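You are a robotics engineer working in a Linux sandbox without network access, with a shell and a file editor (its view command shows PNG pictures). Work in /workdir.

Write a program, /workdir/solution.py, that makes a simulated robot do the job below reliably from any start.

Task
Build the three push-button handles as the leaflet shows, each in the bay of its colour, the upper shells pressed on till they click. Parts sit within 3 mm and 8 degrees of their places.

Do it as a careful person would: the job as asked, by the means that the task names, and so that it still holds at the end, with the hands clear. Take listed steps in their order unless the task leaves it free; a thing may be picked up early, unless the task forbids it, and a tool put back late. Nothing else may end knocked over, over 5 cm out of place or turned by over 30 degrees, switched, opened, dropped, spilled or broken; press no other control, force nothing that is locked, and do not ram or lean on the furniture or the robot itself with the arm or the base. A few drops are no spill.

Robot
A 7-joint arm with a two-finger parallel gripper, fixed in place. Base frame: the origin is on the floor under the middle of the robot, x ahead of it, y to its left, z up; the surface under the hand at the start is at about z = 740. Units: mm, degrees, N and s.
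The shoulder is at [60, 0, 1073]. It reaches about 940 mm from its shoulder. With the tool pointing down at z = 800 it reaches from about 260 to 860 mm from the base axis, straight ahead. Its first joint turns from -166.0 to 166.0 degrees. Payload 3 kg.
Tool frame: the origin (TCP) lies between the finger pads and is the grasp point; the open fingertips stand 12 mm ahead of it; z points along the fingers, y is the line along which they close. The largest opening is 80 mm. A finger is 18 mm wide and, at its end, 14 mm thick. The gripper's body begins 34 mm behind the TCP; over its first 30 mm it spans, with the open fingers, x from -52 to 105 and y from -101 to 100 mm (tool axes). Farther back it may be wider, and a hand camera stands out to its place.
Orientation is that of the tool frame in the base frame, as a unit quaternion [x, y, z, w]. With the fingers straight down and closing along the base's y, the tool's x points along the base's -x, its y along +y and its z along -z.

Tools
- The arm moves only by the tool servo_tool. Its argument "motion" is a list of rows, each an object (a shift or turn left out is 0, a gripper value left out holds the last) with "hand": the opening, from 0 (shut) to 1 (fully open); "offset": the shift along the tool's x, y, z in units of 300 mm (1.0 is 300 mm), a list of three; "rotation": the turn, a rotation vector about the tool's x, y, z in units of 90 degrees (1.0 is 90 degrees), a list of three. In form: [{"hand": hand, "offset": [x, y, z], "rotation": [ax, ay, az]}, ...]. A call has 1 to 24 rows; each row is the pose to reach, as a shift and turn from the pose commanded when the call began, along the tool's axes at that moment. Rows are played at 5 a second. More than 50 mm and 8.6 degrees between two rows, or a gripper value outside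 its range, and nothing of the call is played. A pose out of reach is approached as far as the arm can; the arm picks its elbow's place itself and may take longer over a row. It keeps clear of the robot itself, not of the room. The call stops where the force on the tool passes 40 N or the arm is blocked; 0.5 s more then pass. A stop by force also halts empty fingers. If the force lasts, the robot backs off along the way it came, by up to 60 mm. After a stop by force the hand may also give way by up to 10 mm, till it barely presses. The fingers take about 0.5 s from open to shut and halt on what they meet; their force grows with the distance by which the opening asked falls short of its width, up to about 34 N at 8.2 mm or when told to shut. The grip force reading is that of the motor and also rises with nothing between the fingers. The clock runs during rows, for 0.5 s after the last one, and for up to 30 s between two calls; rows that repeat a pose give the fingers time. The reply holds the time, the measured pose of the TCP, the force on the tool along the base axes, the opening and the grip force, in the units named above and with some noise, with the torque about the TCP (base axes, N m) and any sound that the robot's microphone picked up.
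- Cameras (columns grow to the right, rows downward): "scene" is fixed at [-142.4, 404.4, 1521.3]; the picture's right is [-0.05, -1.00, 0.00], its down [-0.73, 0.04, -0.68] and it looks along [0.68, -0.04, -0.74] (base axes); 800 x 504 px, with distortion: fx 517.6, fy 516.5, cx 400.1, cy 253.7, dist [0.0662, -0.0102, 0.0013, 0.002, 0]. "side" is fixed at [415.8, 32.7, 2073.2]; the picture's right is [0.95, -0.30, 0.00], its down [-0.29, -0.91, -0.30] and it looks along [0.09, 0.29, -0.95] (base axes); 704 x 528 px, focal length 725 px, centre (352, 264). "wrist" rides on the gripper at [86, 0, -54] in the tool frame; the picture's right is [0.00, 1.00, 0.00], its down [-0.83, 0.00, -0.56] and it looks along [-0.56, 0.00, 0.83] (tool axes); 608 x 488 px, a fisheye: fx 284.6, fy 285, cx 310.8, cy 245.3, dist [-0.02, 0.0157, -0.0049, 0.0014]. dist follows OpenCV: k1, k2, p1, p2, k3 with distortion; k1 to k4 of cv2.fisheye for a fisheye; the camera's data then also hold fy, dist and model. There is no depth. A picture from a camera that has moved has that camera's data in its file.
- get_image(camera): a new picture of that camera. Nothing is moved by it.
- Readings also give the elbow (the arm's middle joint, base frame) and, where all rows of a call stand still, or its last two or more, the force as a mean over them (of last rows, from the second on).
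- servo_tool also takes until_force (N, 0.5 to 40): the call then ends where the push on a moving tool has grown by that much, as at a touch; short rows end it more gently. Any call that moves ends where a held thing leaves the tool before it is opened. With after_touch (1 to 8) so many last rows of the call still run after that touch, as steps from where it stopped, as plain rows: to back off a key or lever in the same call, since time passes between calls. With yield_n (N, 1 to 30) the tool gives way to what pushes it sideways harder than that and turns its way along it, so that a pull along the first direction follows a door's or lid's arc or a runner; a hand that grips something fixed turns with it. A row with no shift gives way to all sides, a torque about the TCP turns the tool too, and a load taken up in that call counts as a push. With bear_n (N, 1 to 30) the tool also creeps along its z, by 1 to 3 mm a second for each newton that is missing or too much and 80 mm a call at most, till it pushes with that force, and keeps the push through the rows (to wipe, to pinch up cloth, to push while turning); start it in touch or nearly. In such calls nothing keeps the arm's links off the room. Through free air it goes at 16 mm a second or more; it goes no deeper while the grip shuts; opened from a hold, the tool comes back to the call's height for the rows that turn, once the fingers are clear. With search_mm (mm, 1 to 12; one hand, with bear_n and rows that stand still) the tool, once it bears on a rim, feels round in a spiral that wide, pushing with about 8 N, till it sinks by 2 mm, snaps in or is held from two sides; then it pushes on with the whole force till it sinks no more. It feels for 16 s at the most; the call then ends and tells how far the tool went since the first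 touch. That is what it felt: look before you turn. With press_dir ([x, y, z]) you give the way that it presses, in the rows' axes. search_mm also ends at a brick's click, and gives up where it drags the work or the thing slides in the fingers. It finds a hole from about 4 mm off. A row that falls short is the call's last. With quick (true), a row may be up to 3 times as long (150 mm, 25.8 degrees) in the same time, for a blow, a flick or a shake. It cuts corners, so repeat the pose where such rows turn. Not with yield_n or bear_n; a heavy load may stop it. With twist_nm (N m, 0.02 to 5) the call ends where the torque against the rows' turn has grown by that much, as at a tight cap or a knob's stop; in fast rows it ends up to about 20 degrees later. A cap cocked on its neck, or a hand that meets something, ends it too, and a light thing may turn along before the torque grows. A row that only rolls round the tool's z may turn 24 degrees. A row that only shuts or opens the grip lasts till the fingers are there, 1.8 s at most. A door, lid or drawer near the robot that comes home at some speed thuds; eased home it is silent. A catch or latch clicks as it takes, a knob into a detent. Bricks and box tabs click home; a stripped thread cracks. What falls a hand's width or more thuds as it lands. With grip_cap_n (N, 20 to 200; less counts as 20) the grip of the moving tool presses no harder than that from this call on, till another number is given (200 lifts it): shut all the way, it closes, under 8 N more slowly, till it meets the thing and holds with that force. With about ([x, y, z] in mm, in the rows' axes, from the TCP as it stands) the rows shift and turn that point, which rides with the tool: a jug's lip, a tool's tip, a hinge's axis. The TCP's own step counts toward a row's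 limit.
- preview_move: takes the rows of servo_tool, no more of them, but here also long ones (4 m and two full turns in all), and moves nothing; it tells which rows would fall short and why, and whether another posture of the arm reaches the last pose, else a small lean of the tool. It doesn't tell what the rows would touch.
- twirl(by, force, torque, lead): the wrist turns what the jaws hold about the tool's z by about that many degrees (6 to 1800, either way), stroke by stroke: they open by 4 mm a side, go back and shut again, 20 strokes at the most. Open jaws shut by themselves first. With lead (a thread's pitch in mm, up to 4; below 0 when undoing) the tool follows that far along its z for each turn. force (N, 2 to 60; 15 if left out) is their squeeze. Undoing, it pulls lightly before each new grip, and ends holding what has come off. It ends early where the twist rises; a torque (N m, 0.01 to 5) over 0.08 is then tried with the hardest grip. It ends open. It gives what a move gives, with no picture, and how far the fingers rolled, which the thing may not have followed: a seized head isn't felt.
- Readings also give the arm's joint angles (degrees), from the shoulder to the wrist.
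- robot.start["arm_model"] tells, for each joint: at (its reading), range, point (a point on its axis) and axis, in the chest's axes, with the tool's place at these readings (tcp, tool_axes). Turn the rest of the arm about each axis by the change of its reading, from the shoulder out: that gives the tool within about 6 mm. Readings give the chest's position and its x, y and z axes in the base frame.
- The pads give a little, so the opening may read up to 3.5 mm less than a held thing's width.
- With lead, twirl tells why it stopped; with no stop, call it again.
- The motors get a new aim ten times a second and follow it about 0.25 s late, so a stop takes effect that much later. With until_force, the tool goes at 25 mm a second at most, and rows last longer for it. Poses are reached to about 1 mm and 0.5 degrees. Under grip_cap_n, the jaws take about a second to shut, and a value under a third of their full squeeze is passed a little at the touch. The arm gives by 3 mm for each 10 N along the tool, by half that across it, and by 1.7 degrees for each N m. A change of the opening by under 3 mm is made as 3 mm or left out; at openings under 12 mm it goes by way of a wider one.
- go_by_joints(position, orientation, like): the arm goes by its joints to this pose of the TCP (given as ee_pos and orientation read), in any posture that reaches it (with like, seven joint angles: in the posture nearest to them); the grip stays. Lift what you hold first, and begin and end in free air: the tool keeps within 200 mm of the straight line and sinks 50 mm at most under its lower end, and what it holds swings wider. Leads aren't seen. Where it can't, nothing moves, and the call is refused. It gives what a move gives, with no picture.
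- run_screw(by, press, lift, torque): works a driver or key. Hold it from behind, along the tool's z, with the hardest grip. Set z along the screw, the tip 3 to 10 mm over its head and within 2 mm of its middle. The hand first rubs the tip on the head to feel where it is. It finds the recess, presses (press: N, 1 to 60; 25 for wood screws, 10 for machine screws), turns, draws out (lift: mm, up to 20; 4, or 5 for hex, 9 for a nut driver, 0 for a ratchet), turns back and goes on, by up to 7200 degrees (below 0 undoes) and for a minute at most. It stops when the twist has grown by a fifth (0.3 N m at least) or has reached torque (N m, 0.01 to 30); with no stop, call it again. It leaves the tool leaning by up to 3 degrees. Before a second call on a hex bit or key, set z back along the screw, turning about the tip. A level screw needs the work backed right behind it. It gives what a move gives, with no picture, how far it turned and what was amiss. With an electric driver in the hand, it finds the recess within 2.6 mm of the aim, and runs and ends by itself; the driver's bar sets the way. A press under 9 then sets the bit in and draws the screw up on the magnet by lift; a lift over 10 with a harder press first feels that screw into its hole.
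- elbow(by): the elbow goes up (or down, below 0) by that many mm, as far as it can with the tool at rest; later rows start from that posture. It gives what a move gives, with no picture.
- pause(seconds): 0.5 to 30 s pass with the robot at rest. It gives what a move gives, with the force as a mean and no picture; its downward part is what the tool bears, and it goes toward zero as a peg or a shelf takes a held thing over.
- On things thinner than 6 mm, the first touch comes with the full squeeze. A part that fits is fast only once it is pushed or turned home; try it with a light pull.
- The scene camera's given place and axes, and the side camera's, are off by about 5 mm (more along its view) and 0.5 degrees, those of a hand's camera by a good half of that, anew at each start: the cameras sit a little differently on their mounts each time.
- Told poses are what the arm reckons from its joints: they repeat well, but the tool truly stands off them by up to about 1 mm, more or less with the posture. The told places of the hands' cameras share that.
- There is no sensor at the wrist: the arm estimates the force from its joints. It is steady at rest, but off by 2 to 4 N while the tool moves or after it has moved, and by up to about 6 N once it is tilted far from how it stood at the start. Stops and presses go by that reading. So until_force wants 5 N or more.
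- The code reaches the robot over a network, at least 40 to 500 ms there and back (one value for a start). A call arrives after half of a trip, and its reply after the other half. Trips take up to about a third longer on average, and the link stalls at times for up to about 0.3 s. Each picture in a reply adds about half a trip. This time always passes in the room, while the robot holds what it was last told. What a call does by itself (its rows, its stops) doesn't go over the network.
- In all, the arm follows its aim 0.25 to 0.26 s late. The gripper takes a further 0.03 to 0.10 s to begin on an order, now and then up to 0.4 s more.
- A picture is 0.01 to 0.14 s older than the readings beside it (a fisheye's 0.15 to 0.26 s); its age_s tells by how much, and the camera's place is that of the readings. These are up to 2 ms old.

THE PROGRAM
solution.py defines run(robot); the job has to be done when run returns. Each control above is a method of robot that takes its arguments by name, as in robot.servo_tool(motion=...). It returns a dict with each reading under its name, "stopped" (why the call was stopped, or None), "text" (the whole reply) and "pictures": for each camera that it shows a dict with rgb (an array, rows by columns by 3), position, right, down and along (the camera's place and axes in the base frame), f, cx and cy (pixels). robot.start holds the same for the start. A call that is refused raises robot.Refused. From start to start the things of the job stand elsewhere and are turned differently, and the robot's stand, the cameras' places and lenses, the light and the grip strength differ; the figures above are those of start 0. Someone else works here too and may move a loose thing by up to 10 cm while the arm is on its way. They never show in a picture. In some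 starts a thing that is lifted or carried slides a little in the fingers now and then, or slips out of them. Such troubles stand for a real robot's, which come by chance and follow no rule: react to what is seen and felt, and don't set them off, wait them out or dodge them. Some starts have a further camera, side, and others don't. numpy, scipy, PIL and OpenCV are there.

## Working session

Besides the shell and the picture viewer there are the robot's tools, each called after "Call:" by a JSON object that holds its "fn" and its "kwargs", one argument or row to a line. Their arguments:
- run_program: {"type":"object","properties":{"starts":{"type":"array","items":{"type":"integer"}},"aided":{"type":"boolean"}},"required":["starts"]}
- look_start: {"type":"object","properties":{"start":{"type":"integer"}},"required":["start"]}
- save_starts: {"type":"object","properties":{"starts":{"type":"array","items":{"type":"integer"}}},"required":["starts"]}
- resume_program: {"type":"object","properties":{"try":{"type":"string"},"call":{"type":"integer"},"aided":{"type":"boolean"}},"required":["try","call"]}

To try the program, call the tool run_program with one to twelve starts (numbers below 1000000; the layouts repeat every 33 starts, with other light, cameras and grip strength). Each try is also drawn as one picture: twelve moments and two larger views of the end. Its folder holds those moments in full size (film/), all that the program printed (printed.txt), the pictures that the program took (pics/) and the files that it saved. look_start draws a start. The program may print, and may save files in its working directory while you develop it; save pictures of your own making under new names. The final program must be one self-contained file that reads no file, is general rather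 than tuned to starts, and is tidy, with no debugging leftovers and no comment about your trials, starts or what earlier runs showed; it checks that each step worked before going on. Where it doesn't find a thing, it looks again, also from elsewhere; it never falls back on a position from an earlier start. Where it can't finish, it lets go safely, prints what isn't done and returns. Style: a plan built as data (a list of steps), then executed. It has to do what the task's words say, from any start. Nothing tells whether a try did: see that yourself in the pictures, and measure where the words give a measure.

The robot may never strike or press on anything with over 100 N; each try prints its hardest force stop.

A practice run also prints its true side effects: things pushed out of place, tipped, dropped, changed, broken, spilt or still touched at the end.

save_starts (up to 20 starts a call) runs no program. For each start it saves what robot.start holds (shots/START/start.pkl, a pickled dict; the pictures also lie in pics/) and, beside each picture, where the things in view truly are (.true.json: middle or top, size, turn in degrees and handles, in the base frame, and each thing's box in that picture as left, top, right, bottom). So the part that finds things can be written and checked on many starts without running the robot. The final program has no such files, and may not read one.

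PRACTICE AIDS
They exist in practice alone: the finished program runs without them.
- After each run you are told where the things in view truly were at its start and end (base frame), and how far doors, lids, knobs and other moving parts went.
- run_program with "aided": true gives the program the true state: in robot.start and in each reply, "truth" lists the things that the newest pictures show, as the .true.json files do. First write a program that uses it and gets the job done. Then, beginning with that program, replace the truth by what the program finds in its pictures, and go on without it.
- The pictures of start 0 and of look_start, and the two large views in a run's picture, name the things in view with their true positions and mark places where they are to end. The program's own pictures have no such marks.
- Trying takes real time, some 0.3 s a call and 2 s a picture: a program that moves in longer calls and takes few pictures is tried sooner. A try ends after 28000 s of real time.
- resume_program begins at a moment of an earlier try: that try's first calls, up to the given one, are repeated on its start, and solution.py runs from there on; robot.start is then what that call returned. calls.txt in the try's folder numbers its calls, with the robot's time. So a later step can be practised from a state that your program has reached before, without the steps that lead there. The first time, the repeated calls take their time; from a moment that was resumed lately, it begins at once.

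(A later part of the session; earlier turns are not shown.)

View /workdir/runs/003_start4/pics/000_scene.png

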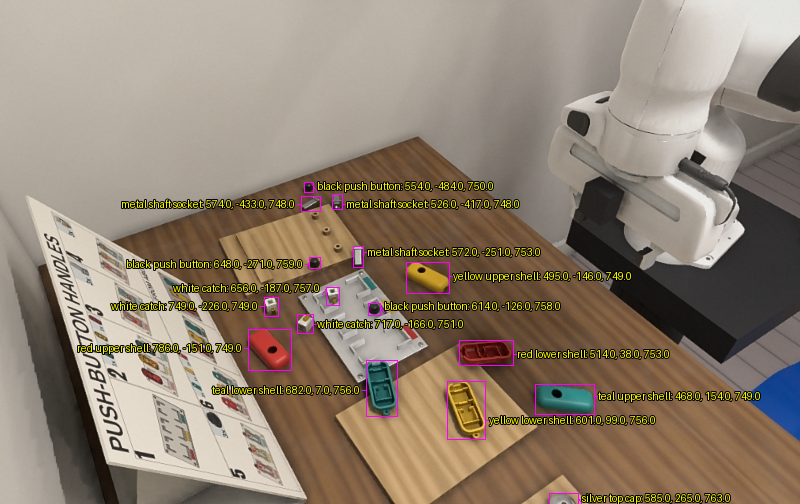

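```bash
cd /workdir && python3 -c "
import json,glob
for s in [4,5]:
    print(s)
    th={}
    for f in glob.glob(f'shots/{s}/pics/*.true.json'):
        j=json.load(open(f))
        for t in j['things']:
            t.pop('box',0); th[(t['name'],tuple(t['centre']))]=t
    print(j.keys())
    for t in th.values(): print('  ',t)
"; python3 -c "
import cv2,numpy as np
ims=[]
for s in [4,8,11,12,16,19]:
    im=cv2.imread(f'/workdir/shots/{s}/pics/000_side.png'); cv2.putText(im,str(s),(10,30),0,1,(0,0,255),2); ims.append(im)
cv2.imwrite('/workdir/v/a.png',np.vstack([np.hstack(ims[:3]),np.hstack(ims[3:])]))
"
```

```text
4
dict_keys(['time_s', 'things'])
   {'name': 'red lower shell', 'centre': [514.0, 38.0, 753.0], 'size': [34.0, 85.0, 15.0], 'yaw': 71.0, 'tilt': 10, 'foot_top_z': [737.0, 768.0]}
   {'name': 'metal shaft socket', 'centre': [526.0, -417.0, 748.0], 'size': [18.0, 36.0, 18.0], 'yaw': 154.0, 'tilt': 6, 'foot_top_z': [737.0, 759.0]}
   {'name': 'white catch', 'centre': [717.0, -166.0, 751.0], 'size': [16.0, 22.0, 19.0], 'yaw': -63.0, 'tilt': 90, 'foot_top_z': [740.0, 761.0]}
   {'name': 'black push button', 'centre': [614.0, -126.0, 758.0], 'size': [19.0, 19.0, 20.0], 'yaw': 165.0, 'tilt': 0, 'foot_top_z': [748.0, 768.0]}
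   {'name': 'yellow lower shell', 'centre': [601.0, 99.0, 756.0], 'size': [34.0, 85.0, 15.0], 'yaw': -18.0, 'tilt': 0, 'foot_top_z': [749.0, 764.0]}
   {'name': 'metal shaft socket', 'centre': [572.0, -251.0, 753.0], 'size': [18.0, 36.0, 18.0], 'yaw': -29.0, 'tilt': 24, 'foot_top_z': [737.0, 768.0]}
   {'name': 'white catch', 'centre': [656.0, -187.0, 757.0], 'size': [16.0, 22.0, 19.0], 'yaw': 164.0, 'tilt': 0, 'foot_top_z': [748.0, 767.0]}
   {'name': 'black push button', 'centre': [554.0, -484.0, 750.0], 'size': [19.0, 19.0, 20.0], 'yaw': -143.0, 'tilt': 0, 'foot_top_z': [740.0, 760.0]}
   {'name': 'teal lower shell', 'centre': [682.0, 7.0, 756.0], 'size': [34.0, 85.0, 15.0], 'yaw': -21.0, 'tilt': 0, 'foot_top_z': [749.0, 764.0]}
   {'name': 'metal shaft socket', 'centre': [574.0, -433.0, 748.0], 'size': [18.0, 36.0, 18.0], 'yaw': -81.0, 'tilt': 6, 'foot_top_z': [737.0, 759.0]}
   {'name': 'white catch', 'centre': [749.0, -226.0, 749.0], 'size': [16.0, 22.0, 19.0], 'yaw': 173.0, 'tilt': 0, 'foot_top_z': [740.0, 759.0]}
   {'name': 'black push button', 'centre': [648.0, -271.0, 759.0], 'size': [19.0, 19.0, 20.0], 'yaw': 174.0, 'tilt': 0, 'foot_top_z': [749.0, 769.0]}
   {'name': 'red upper shell', 'centre': [786.0, -151.0, 749.0], 'size': [34.0, 78.0, 18.0], 'yaw': 9.0, 'tilt': 0, 'foot_top_z': [740.0, 758.0]}
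   {'name': 'yellow upper shell', 'centre': [495.0, -146.0, 749.0], 'size': [34.0, 78.0, 18.0], 'yaw': -159.0, 'tilt': 0, 'foot_top_z': [740.0, 758.0]}
   {'name': 'teal upper shell', 'centre': [468.0, 154.0, 749.0], 'size': [34.0, 78.0, 18.0], 'yaw': -131.0, 'tilt': 0, 'foot_top_z': [740.0, 758.0]}
   {'name': 'silver top cap', 'centre': [585.0, 265.0, 763.0], 'size': [32.0, 32.0, 8.0], 'yaw': -90.0, 'tilt': 0, 'foot_top_z': [759.0, 767.0]}
5
dict_keys(['time_s', 'things'])
   {'name': 'red lower shell', 'centre': [644.0, 263.0, 756.0], 'size': [34.0, 85.0, 15.0], 'yaw': 86.0, 'tilt': 0, 'foot_top_z': [749.0, 764.0]}
   {'name': 'metal shaft socket', 'centre': [722.0, -330.0, 748.0], 'size': [18.0, 36.0, 18.0], 'yaw': -127.0, 'tilt': 90, 'foot_top_z': [737.0, 759.0]}
   {'name': 'white catch', 'centre': [717.0, -65.0, 749.0], 'size': [16.0, 22.0, 19.0], 'yaw': -116.0, 'tilt': 0, 'foot_top_z': [740.0, 759.0]}
   {'name': 'black push button', 'centre': [546.0, -340.0, 750.0], 'size': [19.0, 19.0, 20.0], 'yaw': 37.0, 'tilt': 0, 'foot_top_z': [740.0, 760.0]}
   {'name': 'yellow lower shell', 'centre': [697.0, 105.0, 756.0], 'size': [34.0, 85.0, 15.0], 'yaw': 177.0, 'tilt': 4, 'foot_top_z': [746.0, 766.0]}
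   {'name': 'metal shaft socket', 'centre': [484.0, -217.0, 748.0], 'size': [18.0, 36.0, 18.0], 'yaw': -4.0, 'tilt': 6, 'foot_top_z': [737.0, 759.0]}
   {'name': 'white catch', 'centre': [657.0, 5.0, 757.0], 'size': [16.0, 22.0, 19.0], 'yaw': 107.0, 'tilt': 0, 'foot_top_z': [748.0, 767.0]}
   {'name': 'black push button', 'centre': [543.0, -132.0, 750.0], 'size': [19.0, 19.0, 20.0], 'yaw': -122.0, 'tilt': 0, 'foot_top_z': [740.0, 760.0]}
   {'name': 'teal lower shell', 'centre': [430.0, 172.0, 747.0], 'size': [34.0, 85.0, 15.0], 'yaw': 57.0, 'tilt': 0, 'foot_top_z': [740.0, 755.0]}
   {'name': 'metal shaft socket', 'centre': [654.0, -392.0, 748.0], 'size': [18.0, 36.0, 18.0], 'yaw': -174.0, 'tilt': 6, 'foot_top_z': [737.0, 759.0]}
   {'name': 'white catch', 'centre': [554.0, -249.0, 758.0], 'size': [16.0, 22.0, 19.0], 'yaw': -113.0, 'tilt': 0, 'foot_top_z': [749.0, 768.0]}
   {'name': 'black push button', 'centre': [807.0, -235.0, 750.0], 'size': [19.0, 19.0, 20.0], 'yaw': 168.0, 'tilt': 0, 'foot_top_z': [740.0, 760.0]}
   {'name': 'red upper shell', 'centre': [778.0, 37.0, 749.0], 'size': [34.0, 78.0, 18.0], 'yaw': 102.0, 'tilt': 0, 'foot_top_z': [740.0, 758.0]}
   {'name': 'yellow upper shell', 'centre': [574.0, 50.0, 753.0], 'size': [34.0, 78.0, 18.0], 'yaw': -12.0, 'tilt': 19, 'foot_top_z': [739.0, 767.0]}
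   {'name': 'teal upper shell', 'centre': [750.0, 262.0, 753.0], 'size': [34.0, 78.0, 18.0], 'yaw': -137.0, 'tilt': 21, 'foot_top_z': [738.0, 768.0]}
   {'name': 'shell board', 'centre': [620.0, 203.0, 744.0], 'size': [170.0, 220.0, 9.0], 'yaw': -94.0, 'tilt': 0, 'foot_top_z': [740.0, 749.0]}
```

View /workdir/v/a.png

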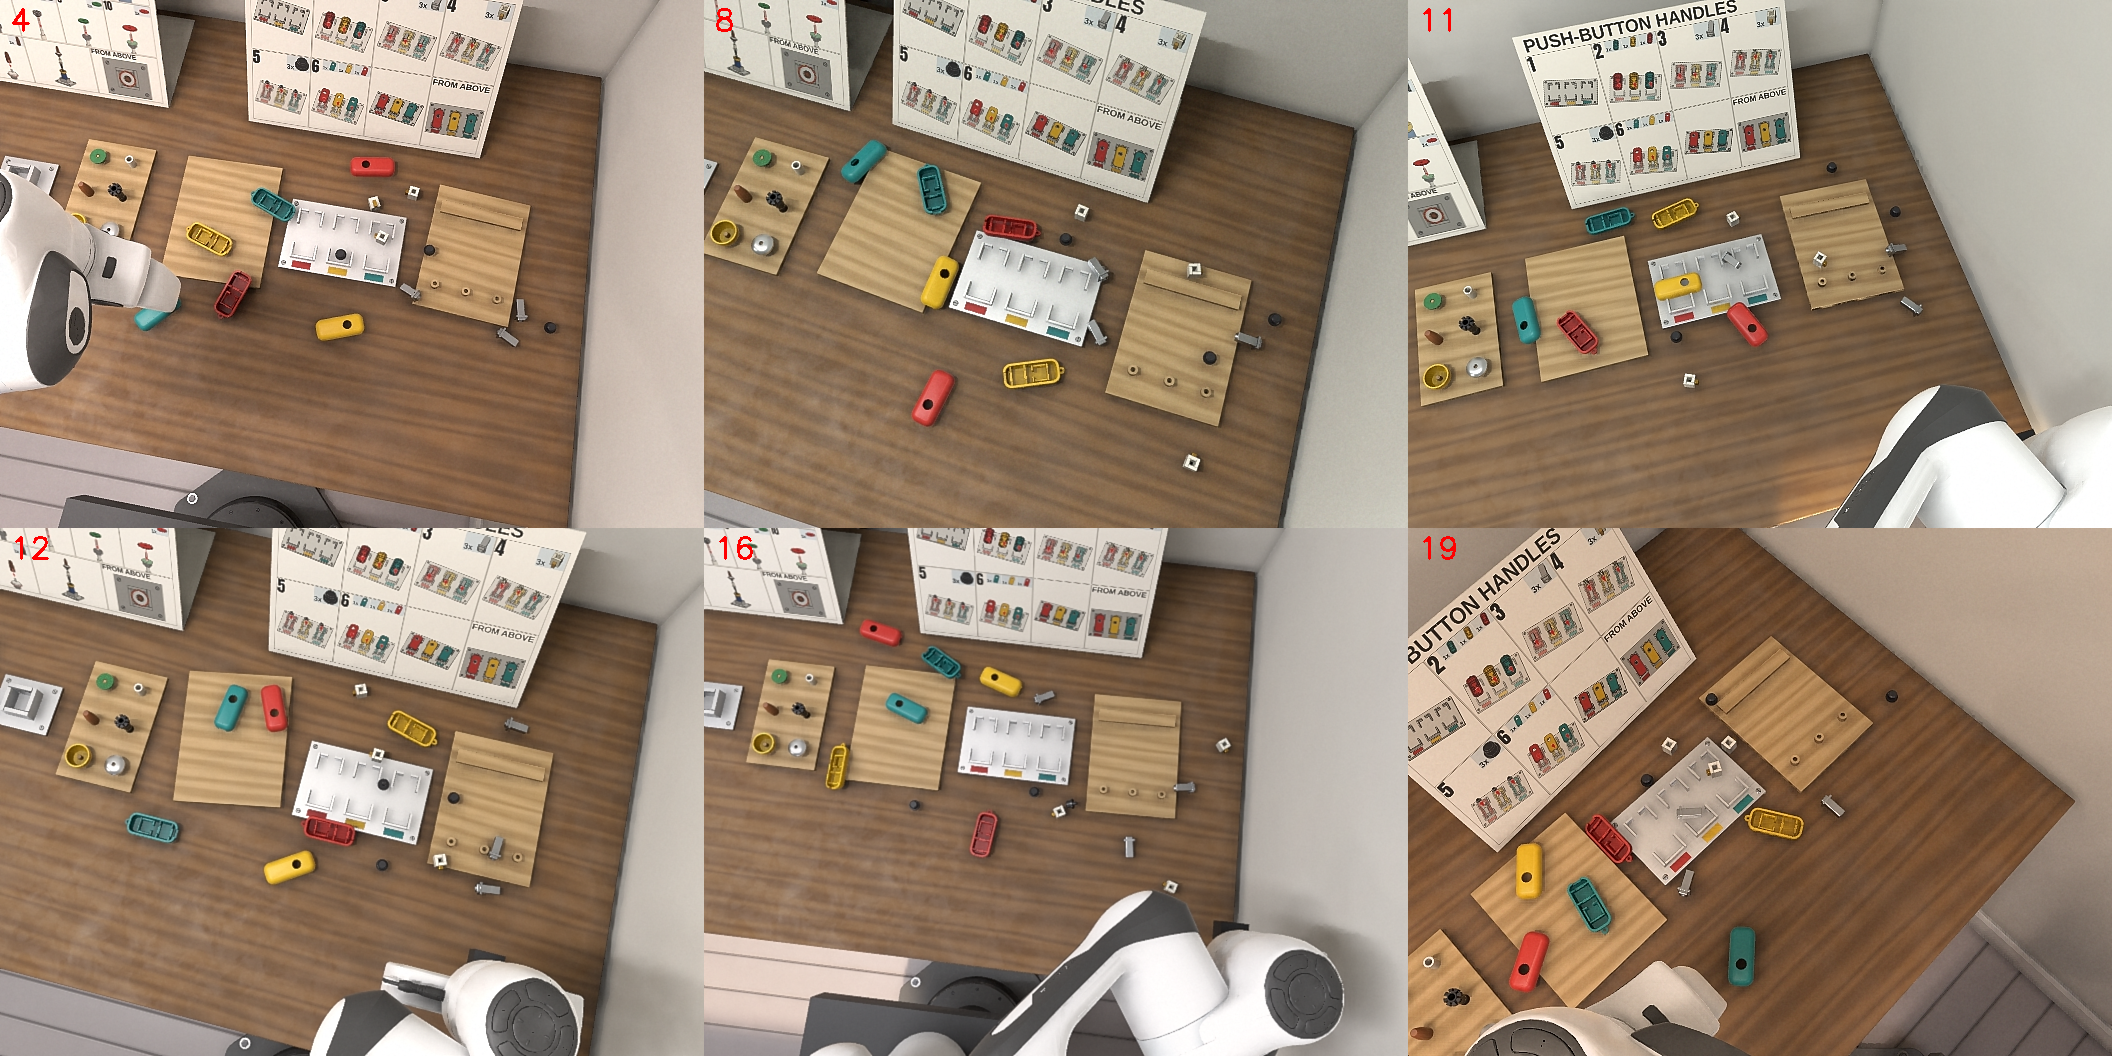

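```bash
mkdir -p /workdir/dev && cd /workdir && cat > dev/cam.py <<'EOF'
import numpy as np, cv2, json, pickle
class Cam:
    def __init__(s, p):
        s.pos=np.array(p['position'],float)
        R=np.array([p['right'],p['down'],p['along']],float).T
        u,_,vt=np.linalg.svd(R); s.R=u@vt
        s.fx=p['f']; s.fy=p.get('fy',p['f']); s.cx=p['cx']; s.cy=p['cy']
        s.model=p.get('model','pin'); s.dist=np.array(p.get('dist',[0]*5),float)
        s.K=np.array([[s.fx,0,s.cx],[0,s.fy,s.cy],[0,0,1]])
        s.rgb=p.get('rgb')
    def proj(s,P):
        P=np.asarray(P,float); sh=P.shape[:-1]
        q=(P.reshape(-1,3)-s.pos)@s.R
        if s.model=='fisheye':
            r=np.hypot(q[:,0],q[:,1])+1e-12; t=np.arctan2(r,q[:,2]); k=s.dist; t2=t*t
            td=t*(1+t2*(k[0]+t2*(k[1]+t2*(k[2]+t2*k[3]))))
            x=q[:,0]/r*td; y=q[:,1]/r*td
        else:
            x=q[:,0]/q[:,2]; y=q[:,1]/q[:,2]; k1,k2,p1,p2,k3=s.dist; r2=x*x+y*y
            f=1+r2*(k1+r2*(k2+r2*k3))
            x,y=x*f+2*p1*x*y+p2*(r2+2*x*x), y*f+p1*(r2+2*y*y)+2*p2*x*y
        return np.stack([s.fx*x+s.cx,s.fy*y+s.cy],-1).reshape(sh+(2,))
    def ray(s,uv):
        uv=np.asarray(uv,float); sh=uv.shape[:-1]; u=uv.reshape(-1,1,2)
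        if s.model=='fisheye':
            x=(u[:,0,0]-s.cx)/s.fx; y=(u[:,0,1]-s.cy)/s.fy; td=np.hypot(x,y)+1e-12; t=td.copy(); k=s.dist
            for _ in range(8):
                t2=t*t; t=td/(1+t2*(k[0]+t2*(k[1]+t2*(k[2]+t2*k[3]))))
            d=np.stack([x/td*np.sin(t),y/td*np.sin(t),np.cos(t)],-1)
        else:
            n=cv2.undistortPoints(u,s.K,s.dist)[:,0]; d=np.c_[n,np.ones(len(n))]; d/=np.linalg.norm(d,axis=1)[:,None]
        return (d@s.R.T).reshape(sh+(3,))
    def onz(s,uv,z):
        d=s.ray(uv); return s.pos+d*((z-s.pos[2])/d[...,2])[...,None]
def load(path):
    p=json.load(open(path.replace('.png','.json'))); p['rgb']=cv2.imread(path)[:,:,::-1].copy(); return Cam(p)
def tri(cams,uvs):
    A=np.zeros((3,3)); b=np.zeros(3)
    for c,uv in zip(cams,uvs):
        d=c.ray(uv); M=np.eye(3)-np.outer(d,d); A+=M; b+=M@c.pos
    return np.linalg.solve(A,b)
EOF
cd /workdir && python3 -c "
import sys; sys.path.insert(0,'dev')
from cam import *
a=load('shots/4/pics/000_scene.png'); b=load('shots/4/pics/000_side.png')
print(a.onz([305,498],740), b.onz([248,121],740), b.onz([480,157],740))
for uv in [(283,200),(408,215),(400,288),(278,270)]: print(b.onz(uv,748))
print(tri([a,b],[(215,443-0),(280,96)]))
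print(a.pos,b.pos)
d=a.ray([107,465]); 
for t in range(500,800,30): print(a.pos+t*d)
"

```

```text
[838.9152975   66.90330729 740.        ] [837.65585938  81.34567482 740.        ] [ 840.8168807  -339.86618901  740.        ]
[695.72065461 -14.27356383 748.        ]
[ 706.56413159 -230.53313897  748.        ]
[ 577.01542303 -237.05454666  748.        ]
[571.58741291 -32.09332451 748.        ]
[884.47837992   4.45304729 813.52491745]
[ 911.5  399.  1457.3] [ 319.6 -202.7 1738.2]
[ 979.49139343  111.64897655 1053.80705119]
[ 983.57087703   94.40791514 1029.59747426]
[ 987.65036064   77.16685374 1005.38789733]
[991.72984424  59.92579233 981.1783204 ]
[995.80932785  42.68473092 956.96874347]
[999.88881145  25.44366951 932.75916654]
[1003.96829506    8.20260811  908.54958961]
[1008.04777866   -9.0384533   884.34001269]
[1012.12726227  -26.27951471  860.13043576]
[1016.20674587  -43.52057611  835.92085883]
```

```bash
cd /workdir && cat > dev/mot.py <<'EOF'
import numpy as np, math
from scipy.spatial.transform import Rotation as Rot
def Rz(a): return Rot.from_euler('z',a,degrees=True).as_matrix()
def Ry(a): return Rot.from_euler('y',a,degrees=True).as_matrix()
def Rx(a): return Rot.from_euler('x',a,degrees=True).as_matrix()
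DOWN=np.diag([-1.,1,-1])
class Arm:
    def __init__(s,robot):
        s.robot=robot; s.take(robot.start)
    def take(s,r):
        s.r=r
        if 'ee_pos' in r:
            s.p=np.array(r['ee_pos'],float); s.R=Rot.from_quat(r['orientation']).as_matrix()
        return r
    def rows(s,way,step=45,turn=8,hand=None):
        rows=[]; p0,R0=s.p,s.R
        for p,R in way:
            p=np.array(p,float); rv=Rot.from_matrix(R0.T@R).as_rotvec()
            n=max(1,math.ceil(np.linalg.norm(p-p0)/step),math.ceil(np.degrees(np.linalg.norm(rv))/turn))
            for k in range(1,n+1):
                rows.append((p0+(p-p0)*k/n,R0@Rot.from_rotvec(rv*k/n).as_matrix()))
            p0,R0=p,R
        return rows
    def play(s,rows,hand=None,**kw):
        m=[]
        for p,R in rows:
            row={'offset':(s.R.T@(p-s.p)/300).tolist(),'rotation':(Rot.from_matrix(s.R.T@R).as_rotvec()/(np.pi/2)).tolist()}
            if hand is not None: row['hand']=hand
            m.append(row)
        return s.take(s.robot.servo_tool(motion=m,**kw))
    def go(s,way,hand=None,step=45,turn=8,**kw):
        rows=s.rows(way,step,turn)
        while rows:
            r=s.play(rows[:24],hand,**kw); rows=rows[24:]
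            if r['stopped']: print('STOP',r['stopped']); break
        return r
    def err(s,p,R):
        return np.round(s.p-p,2),np.round(np.degrees(Rot.from_matrix(s.R@R.T).as_rotvec()),2)
EOF
cat > dev/e1.py <<'EOF'
def run(robot):
    a=Arm(robot)
    lean=np.radians(25); up=np.array([np.sin(lean),0,np.cos(lean)]); n=np.array([-np.cos(lean),0,np.sin(lean)])
    o=np.array([839.,81,740])
    first=True
    for h,tilt,ys in [(200,50,[52,157,262,367]),(80,35,[367,262,157,52])]:
        for y in ys:
            c=o+up*h-np.array([0,y,0])
            R=Ry(-tilt)@DOWN
            look=R@np.array([-0.3,0,0.95])
            cam=c-look*150
            p=cam-R@np.array([86,0,-54])
            d=(p+R[:,2]*12-o)@n
            if d<35: p=p+n*(35-d)
            r=a.go([(p,R)])
            if first: print(r['text']); print({k:v for k,v in r.items() if k not in('pictures','text')}, list(r['pictures'])); first=False
            print(p,a.err(p,R),r['time_s'],r['joint angles'])
            r=robot.get_image(camera='wrist'); print(r['text'],list(r))
EOF
cat dev/mot.py dev/e1.py > solution.py
```

```text
(no output)
```

Call:
{"fn": "run_program", "kwargs": {
  "starts": [4]
}}

```text
start 4: the program ran to its end; ended at 14 s after 16 calls; force stops 0; side effects: none; picture: runs/004_start4/film.png
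truly, at the start (base frame, mm): red lower shell middle [514.0, 38.0, 753.0], turned 71.0 degrees; metal shaft socket middle [526.0, -417.0, 748.0], turned 154.0 degrees; white catch middle [717.0, -166.0, 751.0], turned -63.0 degrees; black push button middle [614.0, -126.0, 758.0], turned 165.0 degrees; yellow lower shell middle [601.0, 99.0, 756.0], turned -18.0 degrees; metal shaft socket middle [572.0, -251.0, 753.0], turned -29.0 degrees; white catch middle [656.0, -187.0, 757.0], turned 164.0 degrees; black push button middle [554.0, -484.0, 750.0], turned -143.0 degrees; teal lower shell middle [682.0, 7.0, 756.0], turned -21.0 degrees; metal shaft socket middle [574.0, -433.0, 748.0], turned -81.0 degrees; white catch middle [749.0, -226.0, 749.0], turned 173.0 degrees; black push button middle [648.0, -271.0, 759.0], turned 174.0 degrees; red upper shell middle [786.0, -151.0, 749.0], turned 9.0 degrees; yellow upper shell middle [495.0, -146.0, 749.0], turned -159.0 degrees; teal upper shell middle [468.0, 154.0, 749.0], turned -131.0 degrees; silver top cap middle [585.0, 265.0, 763.0], turned -90.0 degrees
truly, at the end (base frame, mm): red lower shell middle [514.0, 38.0, 753.0], turned 71.0 degrees; metal shaft socket middle [526.0, -417.0, 748.0], turned 154.0 degrees; white catch middle [717.0, -166.0, 751.0], turned -63.0 degrees; black push button middle [614.0, -126.0, 758.0], turned 165.0 degrees; yellow lower shell middle [601.0, 99.0, 756.0], turned -18.0 degrees; metal shaft socket middle [572.0, -251.0, 753.0], turned -29.0 degrees; white catch middle [656.0, -187.0, 757.0], turned 164.0 degrees; black push button middle [554.0, -484.0, 750.0], turned -143.0 degrees; teal lower shell middle [682.0, 7.0, 756.0], turned -21.0 degrees; metal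 shaft socket middle [574.0, -433.0, 748.0], turned -81.0 degrees; white catch middle [749.0, -226.0, 749.0], turned 173.0 degrees; black push button middle [648.0, -271.0, 759.0], turned 174.0 degrees; red upper shell middle [786.0, -151.0, 749.0], turned 9.0 degrees; yellow upper shell middle [495.0, -146.0, 749.0], turned -159.0 degrees; teal upper shell middle [468.0, 154.0, 749.0], turned -131.0 degrees; handle leaflet middle [934.0, -125.0, 873.0], turned -90.0 degrees
time_s: 2.8
ee_pos: [881.7, 28.8, 1010.9]
orientation: [0.0, 0.908, 0.001, 0.419]
wrist_force: [-0.6, -3.1, 0.7]
moment: [0.28, 0.08, 0.17]
finger_gap: 80.0
gripper_force: 0.1
joint angles: [2.9, 39.1, -2.2, 91.6, -7.9, -0.2, 9.8]
elbow: [322.9, 10.0, 1265.9]
joints allow a turn about the tool's z of: [160.0, -260.0]
chest position: [-0.2, 0.0, 1073.0]
chest axes: [[1.0, 0.0, 0.0002], [0.0, 1.0, 0.0], [-0.0002, 0.0, 1.0]]
{'stopped': None, 'time_s': 2.8, 'ee_pos': [881.7, 28.8, 1010.9], 'orientation': [0.0, 0.908, 0.001, 0.419], 'wrist_force': [-0.6, -3.1, 0.7], 'moment': [0.28, 0.08, 0.17], 'finger_gap': 80.0, 'gripper_force': 0.1, 'joint angles': [2.9, 39.1, -2.2, 91.6, -7.9, -0.2, 9.8], 'elbow': [322.9, 10.0, 1265.9], "joints allow a turn about the tool's z of": [160.0, -260.0], 'chest position': [-0.2, 0.0, 1073.0], 'chest axes': [[1.0, 0.0, 0.0002], [0.0, 1.0, 0.0], [-0.0002, 0.0, 1.0]]} []
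[ 882.08301113   29.         1009.55608303] (array([-0.38, -0.2 ,  1.34]), array([0.1 , 0.46, 0.05])) 2.8 [2.9, 39.1, -2.2, 91.6, -7.9, -0.2, 9.8]
taken ['stopped', 'text', 'taken', 'pictures']
[ 882.08301113  -76.         1009.55608303] (array([ 0.92,  1.3 , -1.46]), array([ 0.05, -0.31, -0.1 ])) 4.9 [-15.9, 40.9, 12.0, 90.5, -9.0, -0.7, -1.2]
taken ['stopped', 'text', 'taken', 'pictures']
[ 882.08301113 -181.         1009.55608303] (array([-0.78, -1.  ,  0.44]), array([-0.1 , -0.16, -0.05])) 6.4 [-33.0, 45.7, 25.2, 85.2, -9.9, 4.0, -13.1]
taken ['stopped', 'text', 'taken', 'pictures']
[ 882.08301113 -286.         1009.55608303] (array([ 0.22,  0.9 , -0.16]), array([-0.05, -0.05,  0.1 ])) 7.9 [-43.1, 54.1, 33.8, 73.5, -9.5, 12.2, -24.7]
taken ['stopped', 'text', 'taken', 'pictures']
[ 855.63318014 -286.          908.51621277] (array([ 0.17, -0.5 ,  0.88]), array([-0.29, -0.17,  0.15])) 9.2 [-38.6, 56.5, 25.1, 73.1, -11.2, 21.6, -21.0]
taken ['stopped', 'text', 'taken', 'pictures']
[ 855.63318014 -181.          908.51621277] (array([-0.03, -0.7 , -0.02]), array([-0.04,  0.09, -0.25])) 10.6 [-29.4, 49.3, 19.5, 84.8, -12.2, 14.5, -9.6]
taken ['stopped', 'text', 'taken', 'pictures']
[855.63318014 -76.         908.51621277] (array([0.17, 0.7 , 0.68]), array([ 0.18,  0.09, -0.18])) 12.0 [-16.5, 45.0, 12.1, 90.5, -13.5, 10.9, 2.1]
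taken ['stopped', 'text', 'taken', 'pictures']
[855.63318014  29.         908.51621277] (array([-0.53, -1.  ,  0.68]), array([0.15, 0.09, 0.29])) 13.3 [-4.2, 43.9, 5.9, 91.4, -17.8, 10.4, 15.2]
taken ['stopped', 'text', 'taken', 'pictures']
```

```bash
cd /workdir && ls runs/004_start4 runs/004_start4/pics; cat runs/004_start4/calls.txt | cut -c1-200| head; python3 -c "
import cv2,numpy as np,glob
fs=sorted(glob.glob('runs/004_start4/pics/*wrist.png'))[-8:]
ims=[cv2.imread(f)[::-1,::-1] for f in fs]
cv2.imwrite('v/a.png',np.vstack([np.hstack(ims[:3]),np.hstack(ims[3:6])]))
"
```

```text
runs/004_start4:
calls.txt
film
film.png
pics
printed.txt
solution.py

runs/004_start4/pics:
000_scene.json
000_scene.png
000_side.json
000_side.png
000_wrist.json
000_wrist.png
002_wrist.json
002_wrist.png
004_wrist.json
004_wrist.png
007_wrist.json
007_wrist.png
009_wrist.json
009_wrist.png
011_wrist.json
011_wrist.png
013_wrist.json
013_wrist.png
016_wrist.json
016_wrist.png
018_wrist.json
018_wrist.png
1 2.8 s servo_tool
2 2.9 s get_image
3 4.9 s servo_tool
4 5.0 s get_image
5 6.4 s servo_tool
6 6.5 s get_image
7 7.9 s servo_tool
8 8.0 s get_image
9 9.2 s servo_tool
10 9.3 s get_image
```

View /workdir/v/a.png

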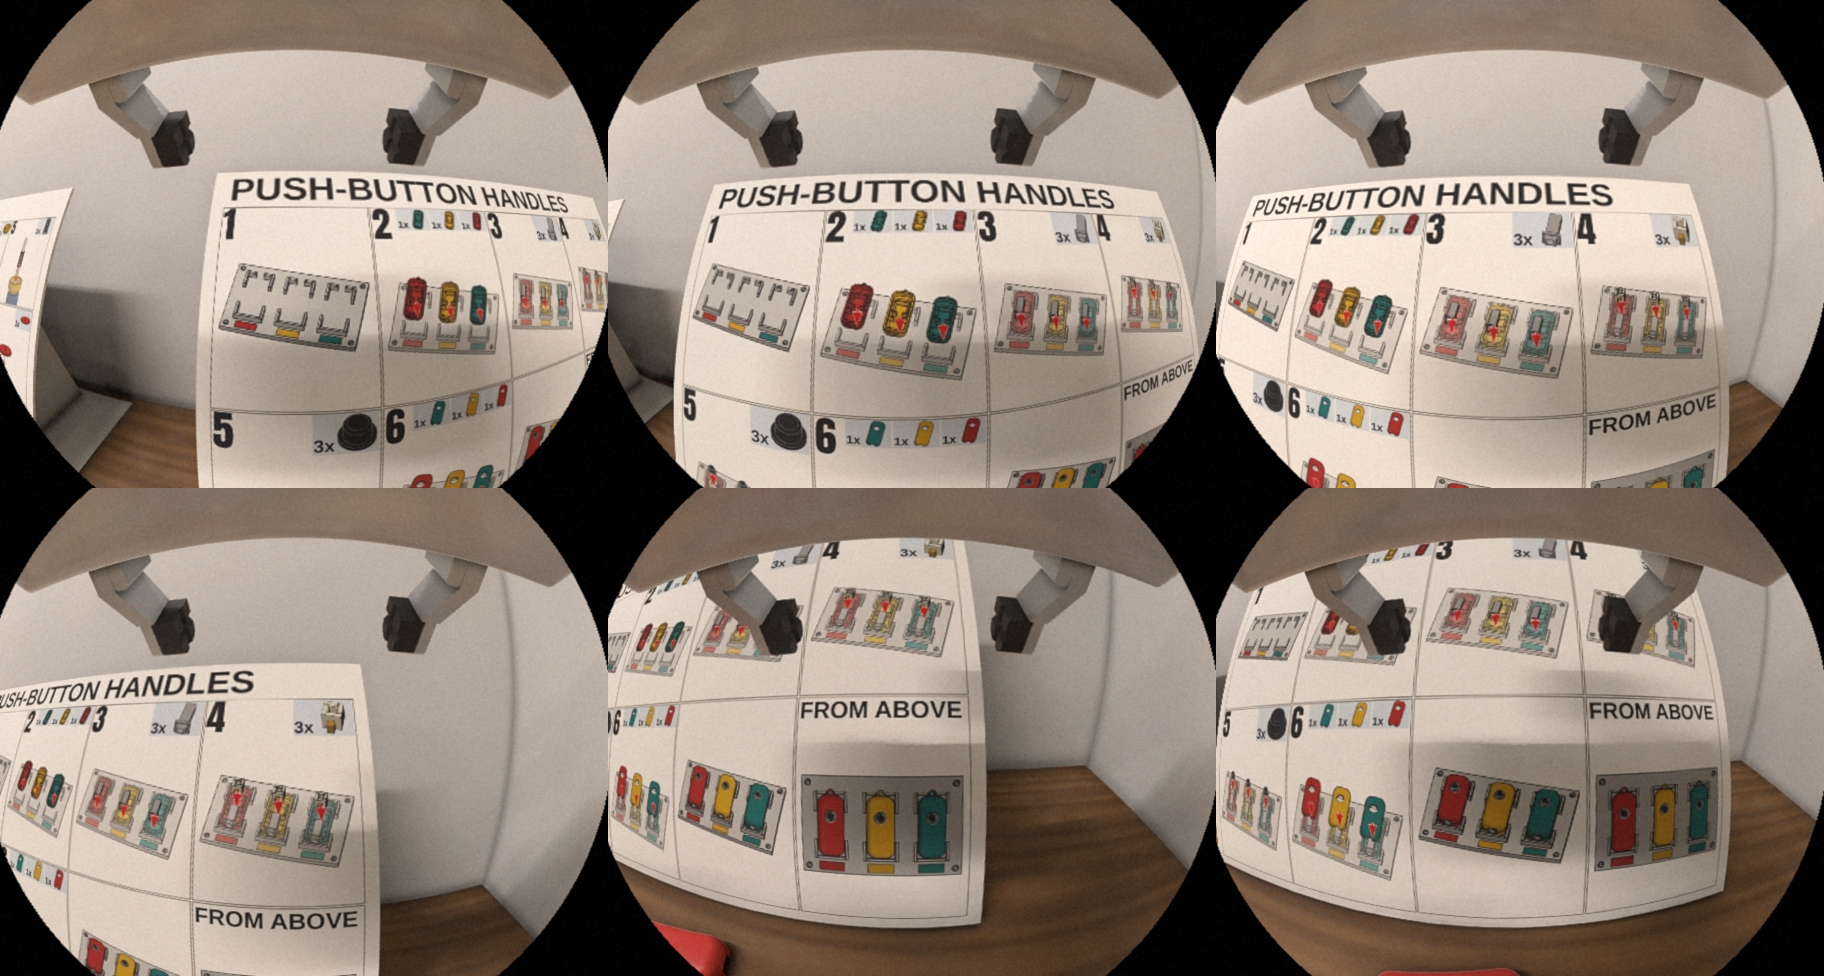

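```bash
cd /workdir && python3 -c "
import sys,glob; sys.path.insert(0,'dev')
from cam import *
fs=sorted(glob.glob('runs/004_start4/pics/*wrist.png'))[-8:]
C=[load(f) for f in fs]
def f(i,x,y): return (607-(x-608*(i%3)),487-(y-488*(i//3)))
print(tri([C[0],C[1]],[f(0,217,173),f(1,715,184)]))
print(tri([C[2],C[3]],[f(2,1689,184),f(3,360,665)]))
print(tri([C[4],C[5]],[f(4,981,922),f(5,1723,890)]))
"
```

```text
[ 993.56618505   88.59803913 1007.82011248]
[ 994.61352758 -333.60607363 1006.93045944]
[ 844.23492475 -333.9884408   743.81416968]
```

```bash
cd /workdir && cat > dev/e2.py <<'EOF'
def run(robot):
    a=Arm(robot)
    lean=np.radians(30); up=np.array([np.sin(lean),0,np.cos(lean)]); n=np.array([-np.cos(lean),0,np.sin(lean)])
    o=np.array([842.,88,741])
    def shot(p,R):
        r=a.go([(p,R)]); a.take(robot.pause(seconds=0.5))
        print(p.round(),a.err(p,R),r['time_s'])
        robot.get_image(camera='wrist')
    a.go([(np.array([850,0,1020.]),Ry(-55)@DOWN)])
    for h,tilt,ys in [(205,58,[157,262,367]),(250,58,[385,280]),(75,50,[367,262,157,52])]:
        for y in ys:
            c=o+up*h-np.array([0,y,0])
            R=Ry(-tilt)@DOWN
            cam=c-R[:,2]*82-R[:,0]*(-20)
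            p=cam-R@np.array([86,0,-54])
            d=(p+R[:,2]*12-o)@n
            if d<15: p=p+n*(15-d)
            print('cam',p+R@np.array([86,0,-54]))
            shot(p,R)
    a.go([(np.array([750,0,950.]),Ry(-20)@DOWN)])
    for c in [(601,99,756),(495,-146,750),(526,-417,748),(749,-226,749),(717,-166,751),(640,-130,750)]:
        c=np.array(c,float)
        for yaw in (-70,0,70):
            R=Rz(yaw)@DOWN
            cam=c+np.array([0,0,100])+R[:,0]*45
            p=cam-R@np.array([86,0,-54])
            a.go([(np.r_[a.p[:2],max(a.p[2],p[2])],a.R)])
            shot(p,R)
EOF
cat dev/mot.py dev/e2.py > solution.py
```

```text
(no output)
```

Call:
{"fn": "run_program", "kwargs": {
  "starts": [4]
}}

```text
start 4: the program ran to its end; ended at 119 s after 101 calls; force stops 0; side effects: none; picture: runs/005_start4/film.png
truly, at the start (base frame, mm): red lower shell middle [514.0, 38.0, 753.0], turned 71.0 degrees; metal shaft socket middle [526.0, -417.0, 748.0], turned 154.0 degrees; white catch middle [717.0, -166.0, 751.0], turned -63.0 degrees; black push button middle [614.0, -126.0, 758.0], turned 165.0 degrees; yellow lower shell middle [601.0, 99.0, 756.0], turned -18.0 degrees; metal shaft socket middle [572.0, -251.0, 753.0], turned -29.0 degrees; white catch middle [656.0, -187.0, 757.0], turned 164.0 degrees; black push button middle [554.0, -484.0, 750.0], turned -143.0 degrees; teal lower shell middle [682.0, 7.0, 756.0], turned -21.0 degrees; metal shaft socket middle [574.0, -433.0, 748.0], turned -81.0 degrees; white catch middle [749.0, -226.0, 749.0], turned 173.0 degrees; black push button middle [648.0, -271.0, 759.0], turned 174.0 degrees; red upper shell middle [786.0, -151.0, 749.0], turned 9.0 degrees; yellow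 upper shell middle [495.0, -146.0, 749.0], turned -159.0 degrees; teal upper shell middle [468.0, 154.0, 749.0], turned -131.0 degrees; silver top cap middle [585.0, 265.0, 763.0], turned -90.0 degrees
truly, at the end (base frame, mm): red lower shell middle [514.0, 38.0, 753.0], turned 71.0 degrees; metal shaft socket middle [526.0, -417.0, 748.0], turned 154.0 degrees; white catch middle [717.0, -166.0, 751.0], turned -63.0 degrees; black push button middle [614.0, -126.0, 758.0], turned 165.0 degrees; yellow lower shell middle [601.0, 99.0, 756.0], turned -18.0 degrees; metal shaft socket middle [572.0, -251.0, 753.0], turned -29.0 degrees; white catch middle [656.0, -187.0, 757.0], turned 164.0 degrees; black push button middle [554.0, -484.0, 750.0], turned -143.0 degrees; teal lower shell middle [682.0, 7.0, 756.0], turned -21.0 degrees; metal shaft socket middle [574.0, -433.0, 748.0], turned -81.0 degrees; white catch middle [749.0, -226.0, 749.0], turned 173.0 degrees; black push button middle [648.0, -271.0, 759.0], turned 174.0 degrees; red upper shell middle [786.0, -151.0, 749.0], turned 9.0 degrees; yellow upper shell middle [495.0, -146.0, 749.0], turned -159.0 degrees; teal upper shell middle [468.0, 154.0, 749.0], turned -131.0 degrees; shell board middle [643.0, 85.0, 744.0], turned -88.0 degrees
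174.  990.] (array([-0.69, -0.1 ,  0.4 ]), array([-0.2 , -0.15, -0.11])) 6.5
cam [ 863.22448114 -279.          945.68418229]
[ 955. -279.  990.] (array([ 0.21,  2.5 , -0.5 ]), array([ 0.1 , -0.05,  0.06])) 9.8
cam [ 885.72448114 -297.          984.65532547]
[ 977. -297. 1029.] (array([-22.19,  17.4 , -38.67]), array([ 0.16, -0.15, -0.04])) 12.6
cam [ 885.72448114 -192.          984.65532547]
[ 977. -192. 1029.] (array([-0.39,  0.4 ,  0.63]), array([ 0.1 , -0.05,  0.06])) 15.1
cam [ 794.55879254 -279.          848.69152825]
[ 891. -279.  880.] (array([-0.1 , -0.3 , -0.16]), array([-0.16, -0.16, -0.2 ])) 18.1
cam [ 794.55879254 -174.          848.69152825]
[ 891. -174.  880.] (array([-0.2 , -0.4 ,  0.44]), array([ 0.3 ,  0.1 , -0.11])) 20.6
cam [794.55879254 -69.         848.69152825]
[891. -69. 880.] (array([-0.6 ,  0.5 , -0.26]), array([-0.05,  0.31,  0.1 ])) 23.2
cam [794.55879254  36.         848.69152825]
[891.  36. 880.] (array([ 0.3 , -0.5 , -0.76]), array([-0.3 , -0.05,  0.11])) 25.8
[615.  60. 802.] (array([-0.42, -0.17,  0.1 ]), array([0.16, 0.03, 0.36])) 32.1
[642.  99. 802.] (array([ 0. , -0.1,  0.5]), array([-0.11,  0.  , -0.46])) 36.5
[615. 138. 802.] (array([ 0.78,  0.27, -0.5 ]), array([0.09, 0.07, 0.05])) 41.0
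[ 509. -185.  796.] (array([-0.32, -0.17,  1.6 ]), array([-0.35,  0.1 ,  0.11])) 47.5
[ 536. -146.  796.] (array([0.5, 0.2, 0. ]), array([0.11, 0.  , 0.11])) 52.0
[ 509. -107.  796.] (array([-0.42, -0.43,  0.4 ]), array([-0.09, -0.07, -0.2 ])) 56.4
[ 540. -456.  794.] (array([ 1.18,  0.33, -0.9 ]), array([ 0.25, -0.04,  0.36])) 62.7
[ 567. -417.  794.] (array([ 0. , -0.1, -0.5]), array([-0.23,  0.  , -0.46])) 67.2
[ 540. -378.  794.] (array([-0.02, -0.13, -0.3 ]), array([ 0.13, -0.19,  0.21])) 71.8
[ 763. -265.  795.] (array([-0.22, -0.07, -0.1 ]), array([-0.07, -0.09,  0.11])) 78.0
[ 790. -226.  795.] (array([ 0.8, -0.3,  0.7]), array([ 0.11, -0.11, -0.23])) 82.5
[ 763. -187.  795.] (array([-0.52,  0.37,  0.1 ]), array([0.  , 0.  , 0.05])) 87.0
[ 731. -205.  797.] (array([ 0.78, -0.47,  0.1 ]), array([ 0.1 ,  0.35, -0.05])) 93.2
[ 758. -166.  797.] (array([-0.2,  0.3,  0.3]), array([0., 0., 0.])) 97.8
[ 731. -127.  797.] (array([-0.72, -0.33,  0.3 ]), array([0.  , 0.  , 0.05])) 102.3
[ 654. -169.  796.] (array([ 0.48, -0.07, -0.4 ]), array([-0.32, -0.06,  0.36])) 108.6
[ 681. -130.  796.] (array([-0.3,  0.1,  0.3]), array([ 0.23, -0.11, -0.34])) 113.1
[654. -91. 796.] (array([ 0.48, -0.33,  0.4 ]), array([ 0.16, -0.03, -0.11])) 117.5
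```

```bash
cd /workdir && python3 -c "
import cv2,numpy as np,glob
fs=sorted(glob.glob('runs/005_start4/pics/*wrist.png'))[1:]
print(len(fs))
ims=[cv2.imread(f)[::-1,::-1] for f in fs]
def z(i): return cv2.resize(ims[i][220:488,150:450],None,fx=2.2,fy=2.2,interpolation=cv2.INTER_CUBIC)
cv2.imwrite('v/a.png',np.vstack([np.hstack([z(0),z(1),z(2)]),np.hstack([z(8),z(7),z(5)])]))
"
```

```text
27
```

View /workdir/v/a.png

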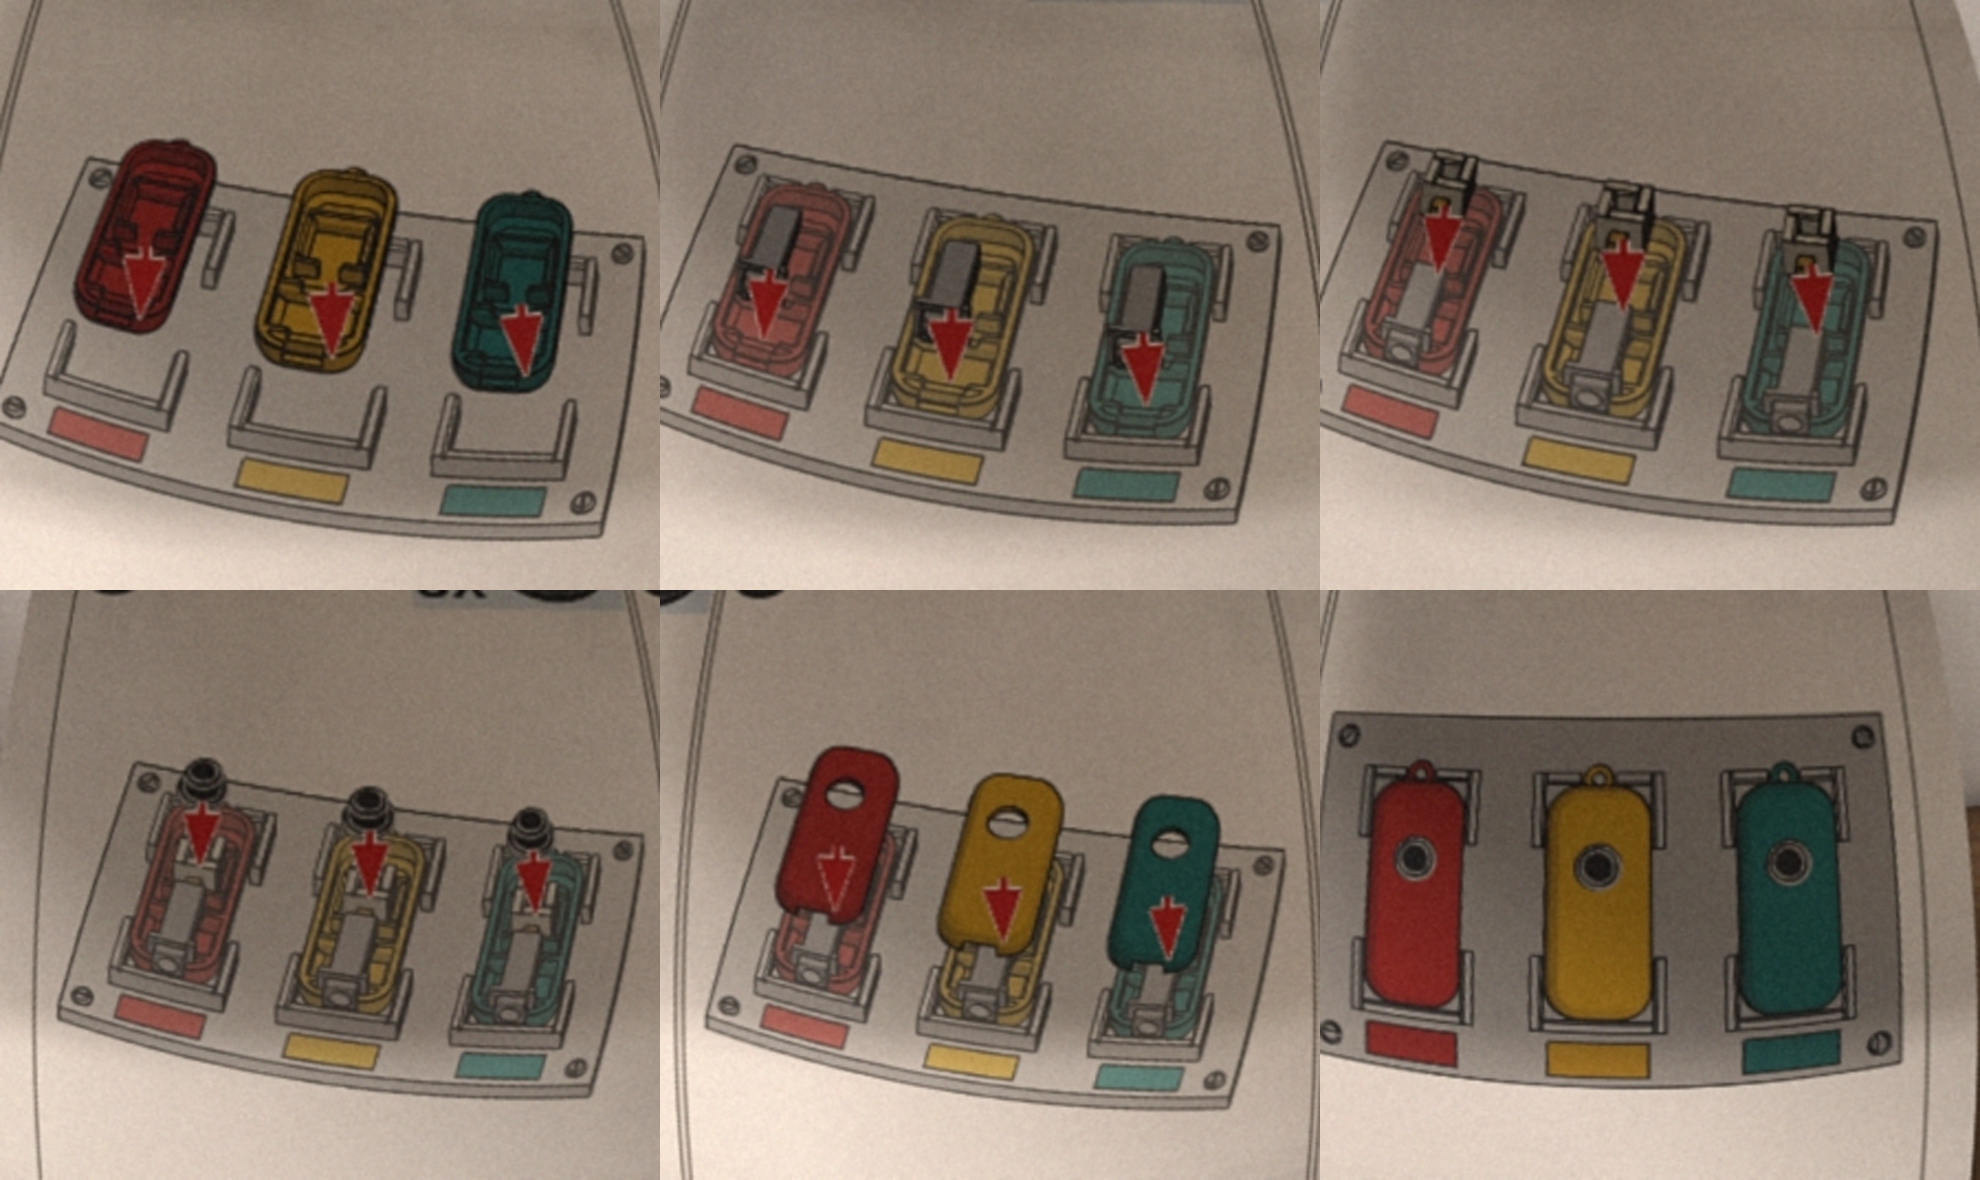

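```bash
cd /workdir && python3 -c "
import cv2,numpy as np,glob
fs=sorted(glob.glob('runs/005_start4/pics/*wrist.png'))[10:]
print(len(fs))
ims=[cv2.imread(f)[::-1,::-1] for f in fs]
def z(i): return cv2.resize(ims[i][170:430,165:425],None,fx=2.5,fy=2.5,interpolation=cv2.INTER_CUBIC)
cv2.imwrite('v/a.png',np.vstack([np.hstack([z(0),z(1),z(2)]),np.hstack([z(3),z(4),z(5)])]))
def z(i): return cv2.resize(ims[i][235:365,230:360],None,fx=4.5,fy=4.5,interpolation=cv2.INTER_CUBIC)
cv2.imwrite('v/b.png',np.vstack([np.hstack([z(j),z(j+1),z(j+2)]) for j in (6,9,12)]))
cv2.imwrite('v/c.png',np.hstack(ims[15:18]))
"
```

```text
18
```

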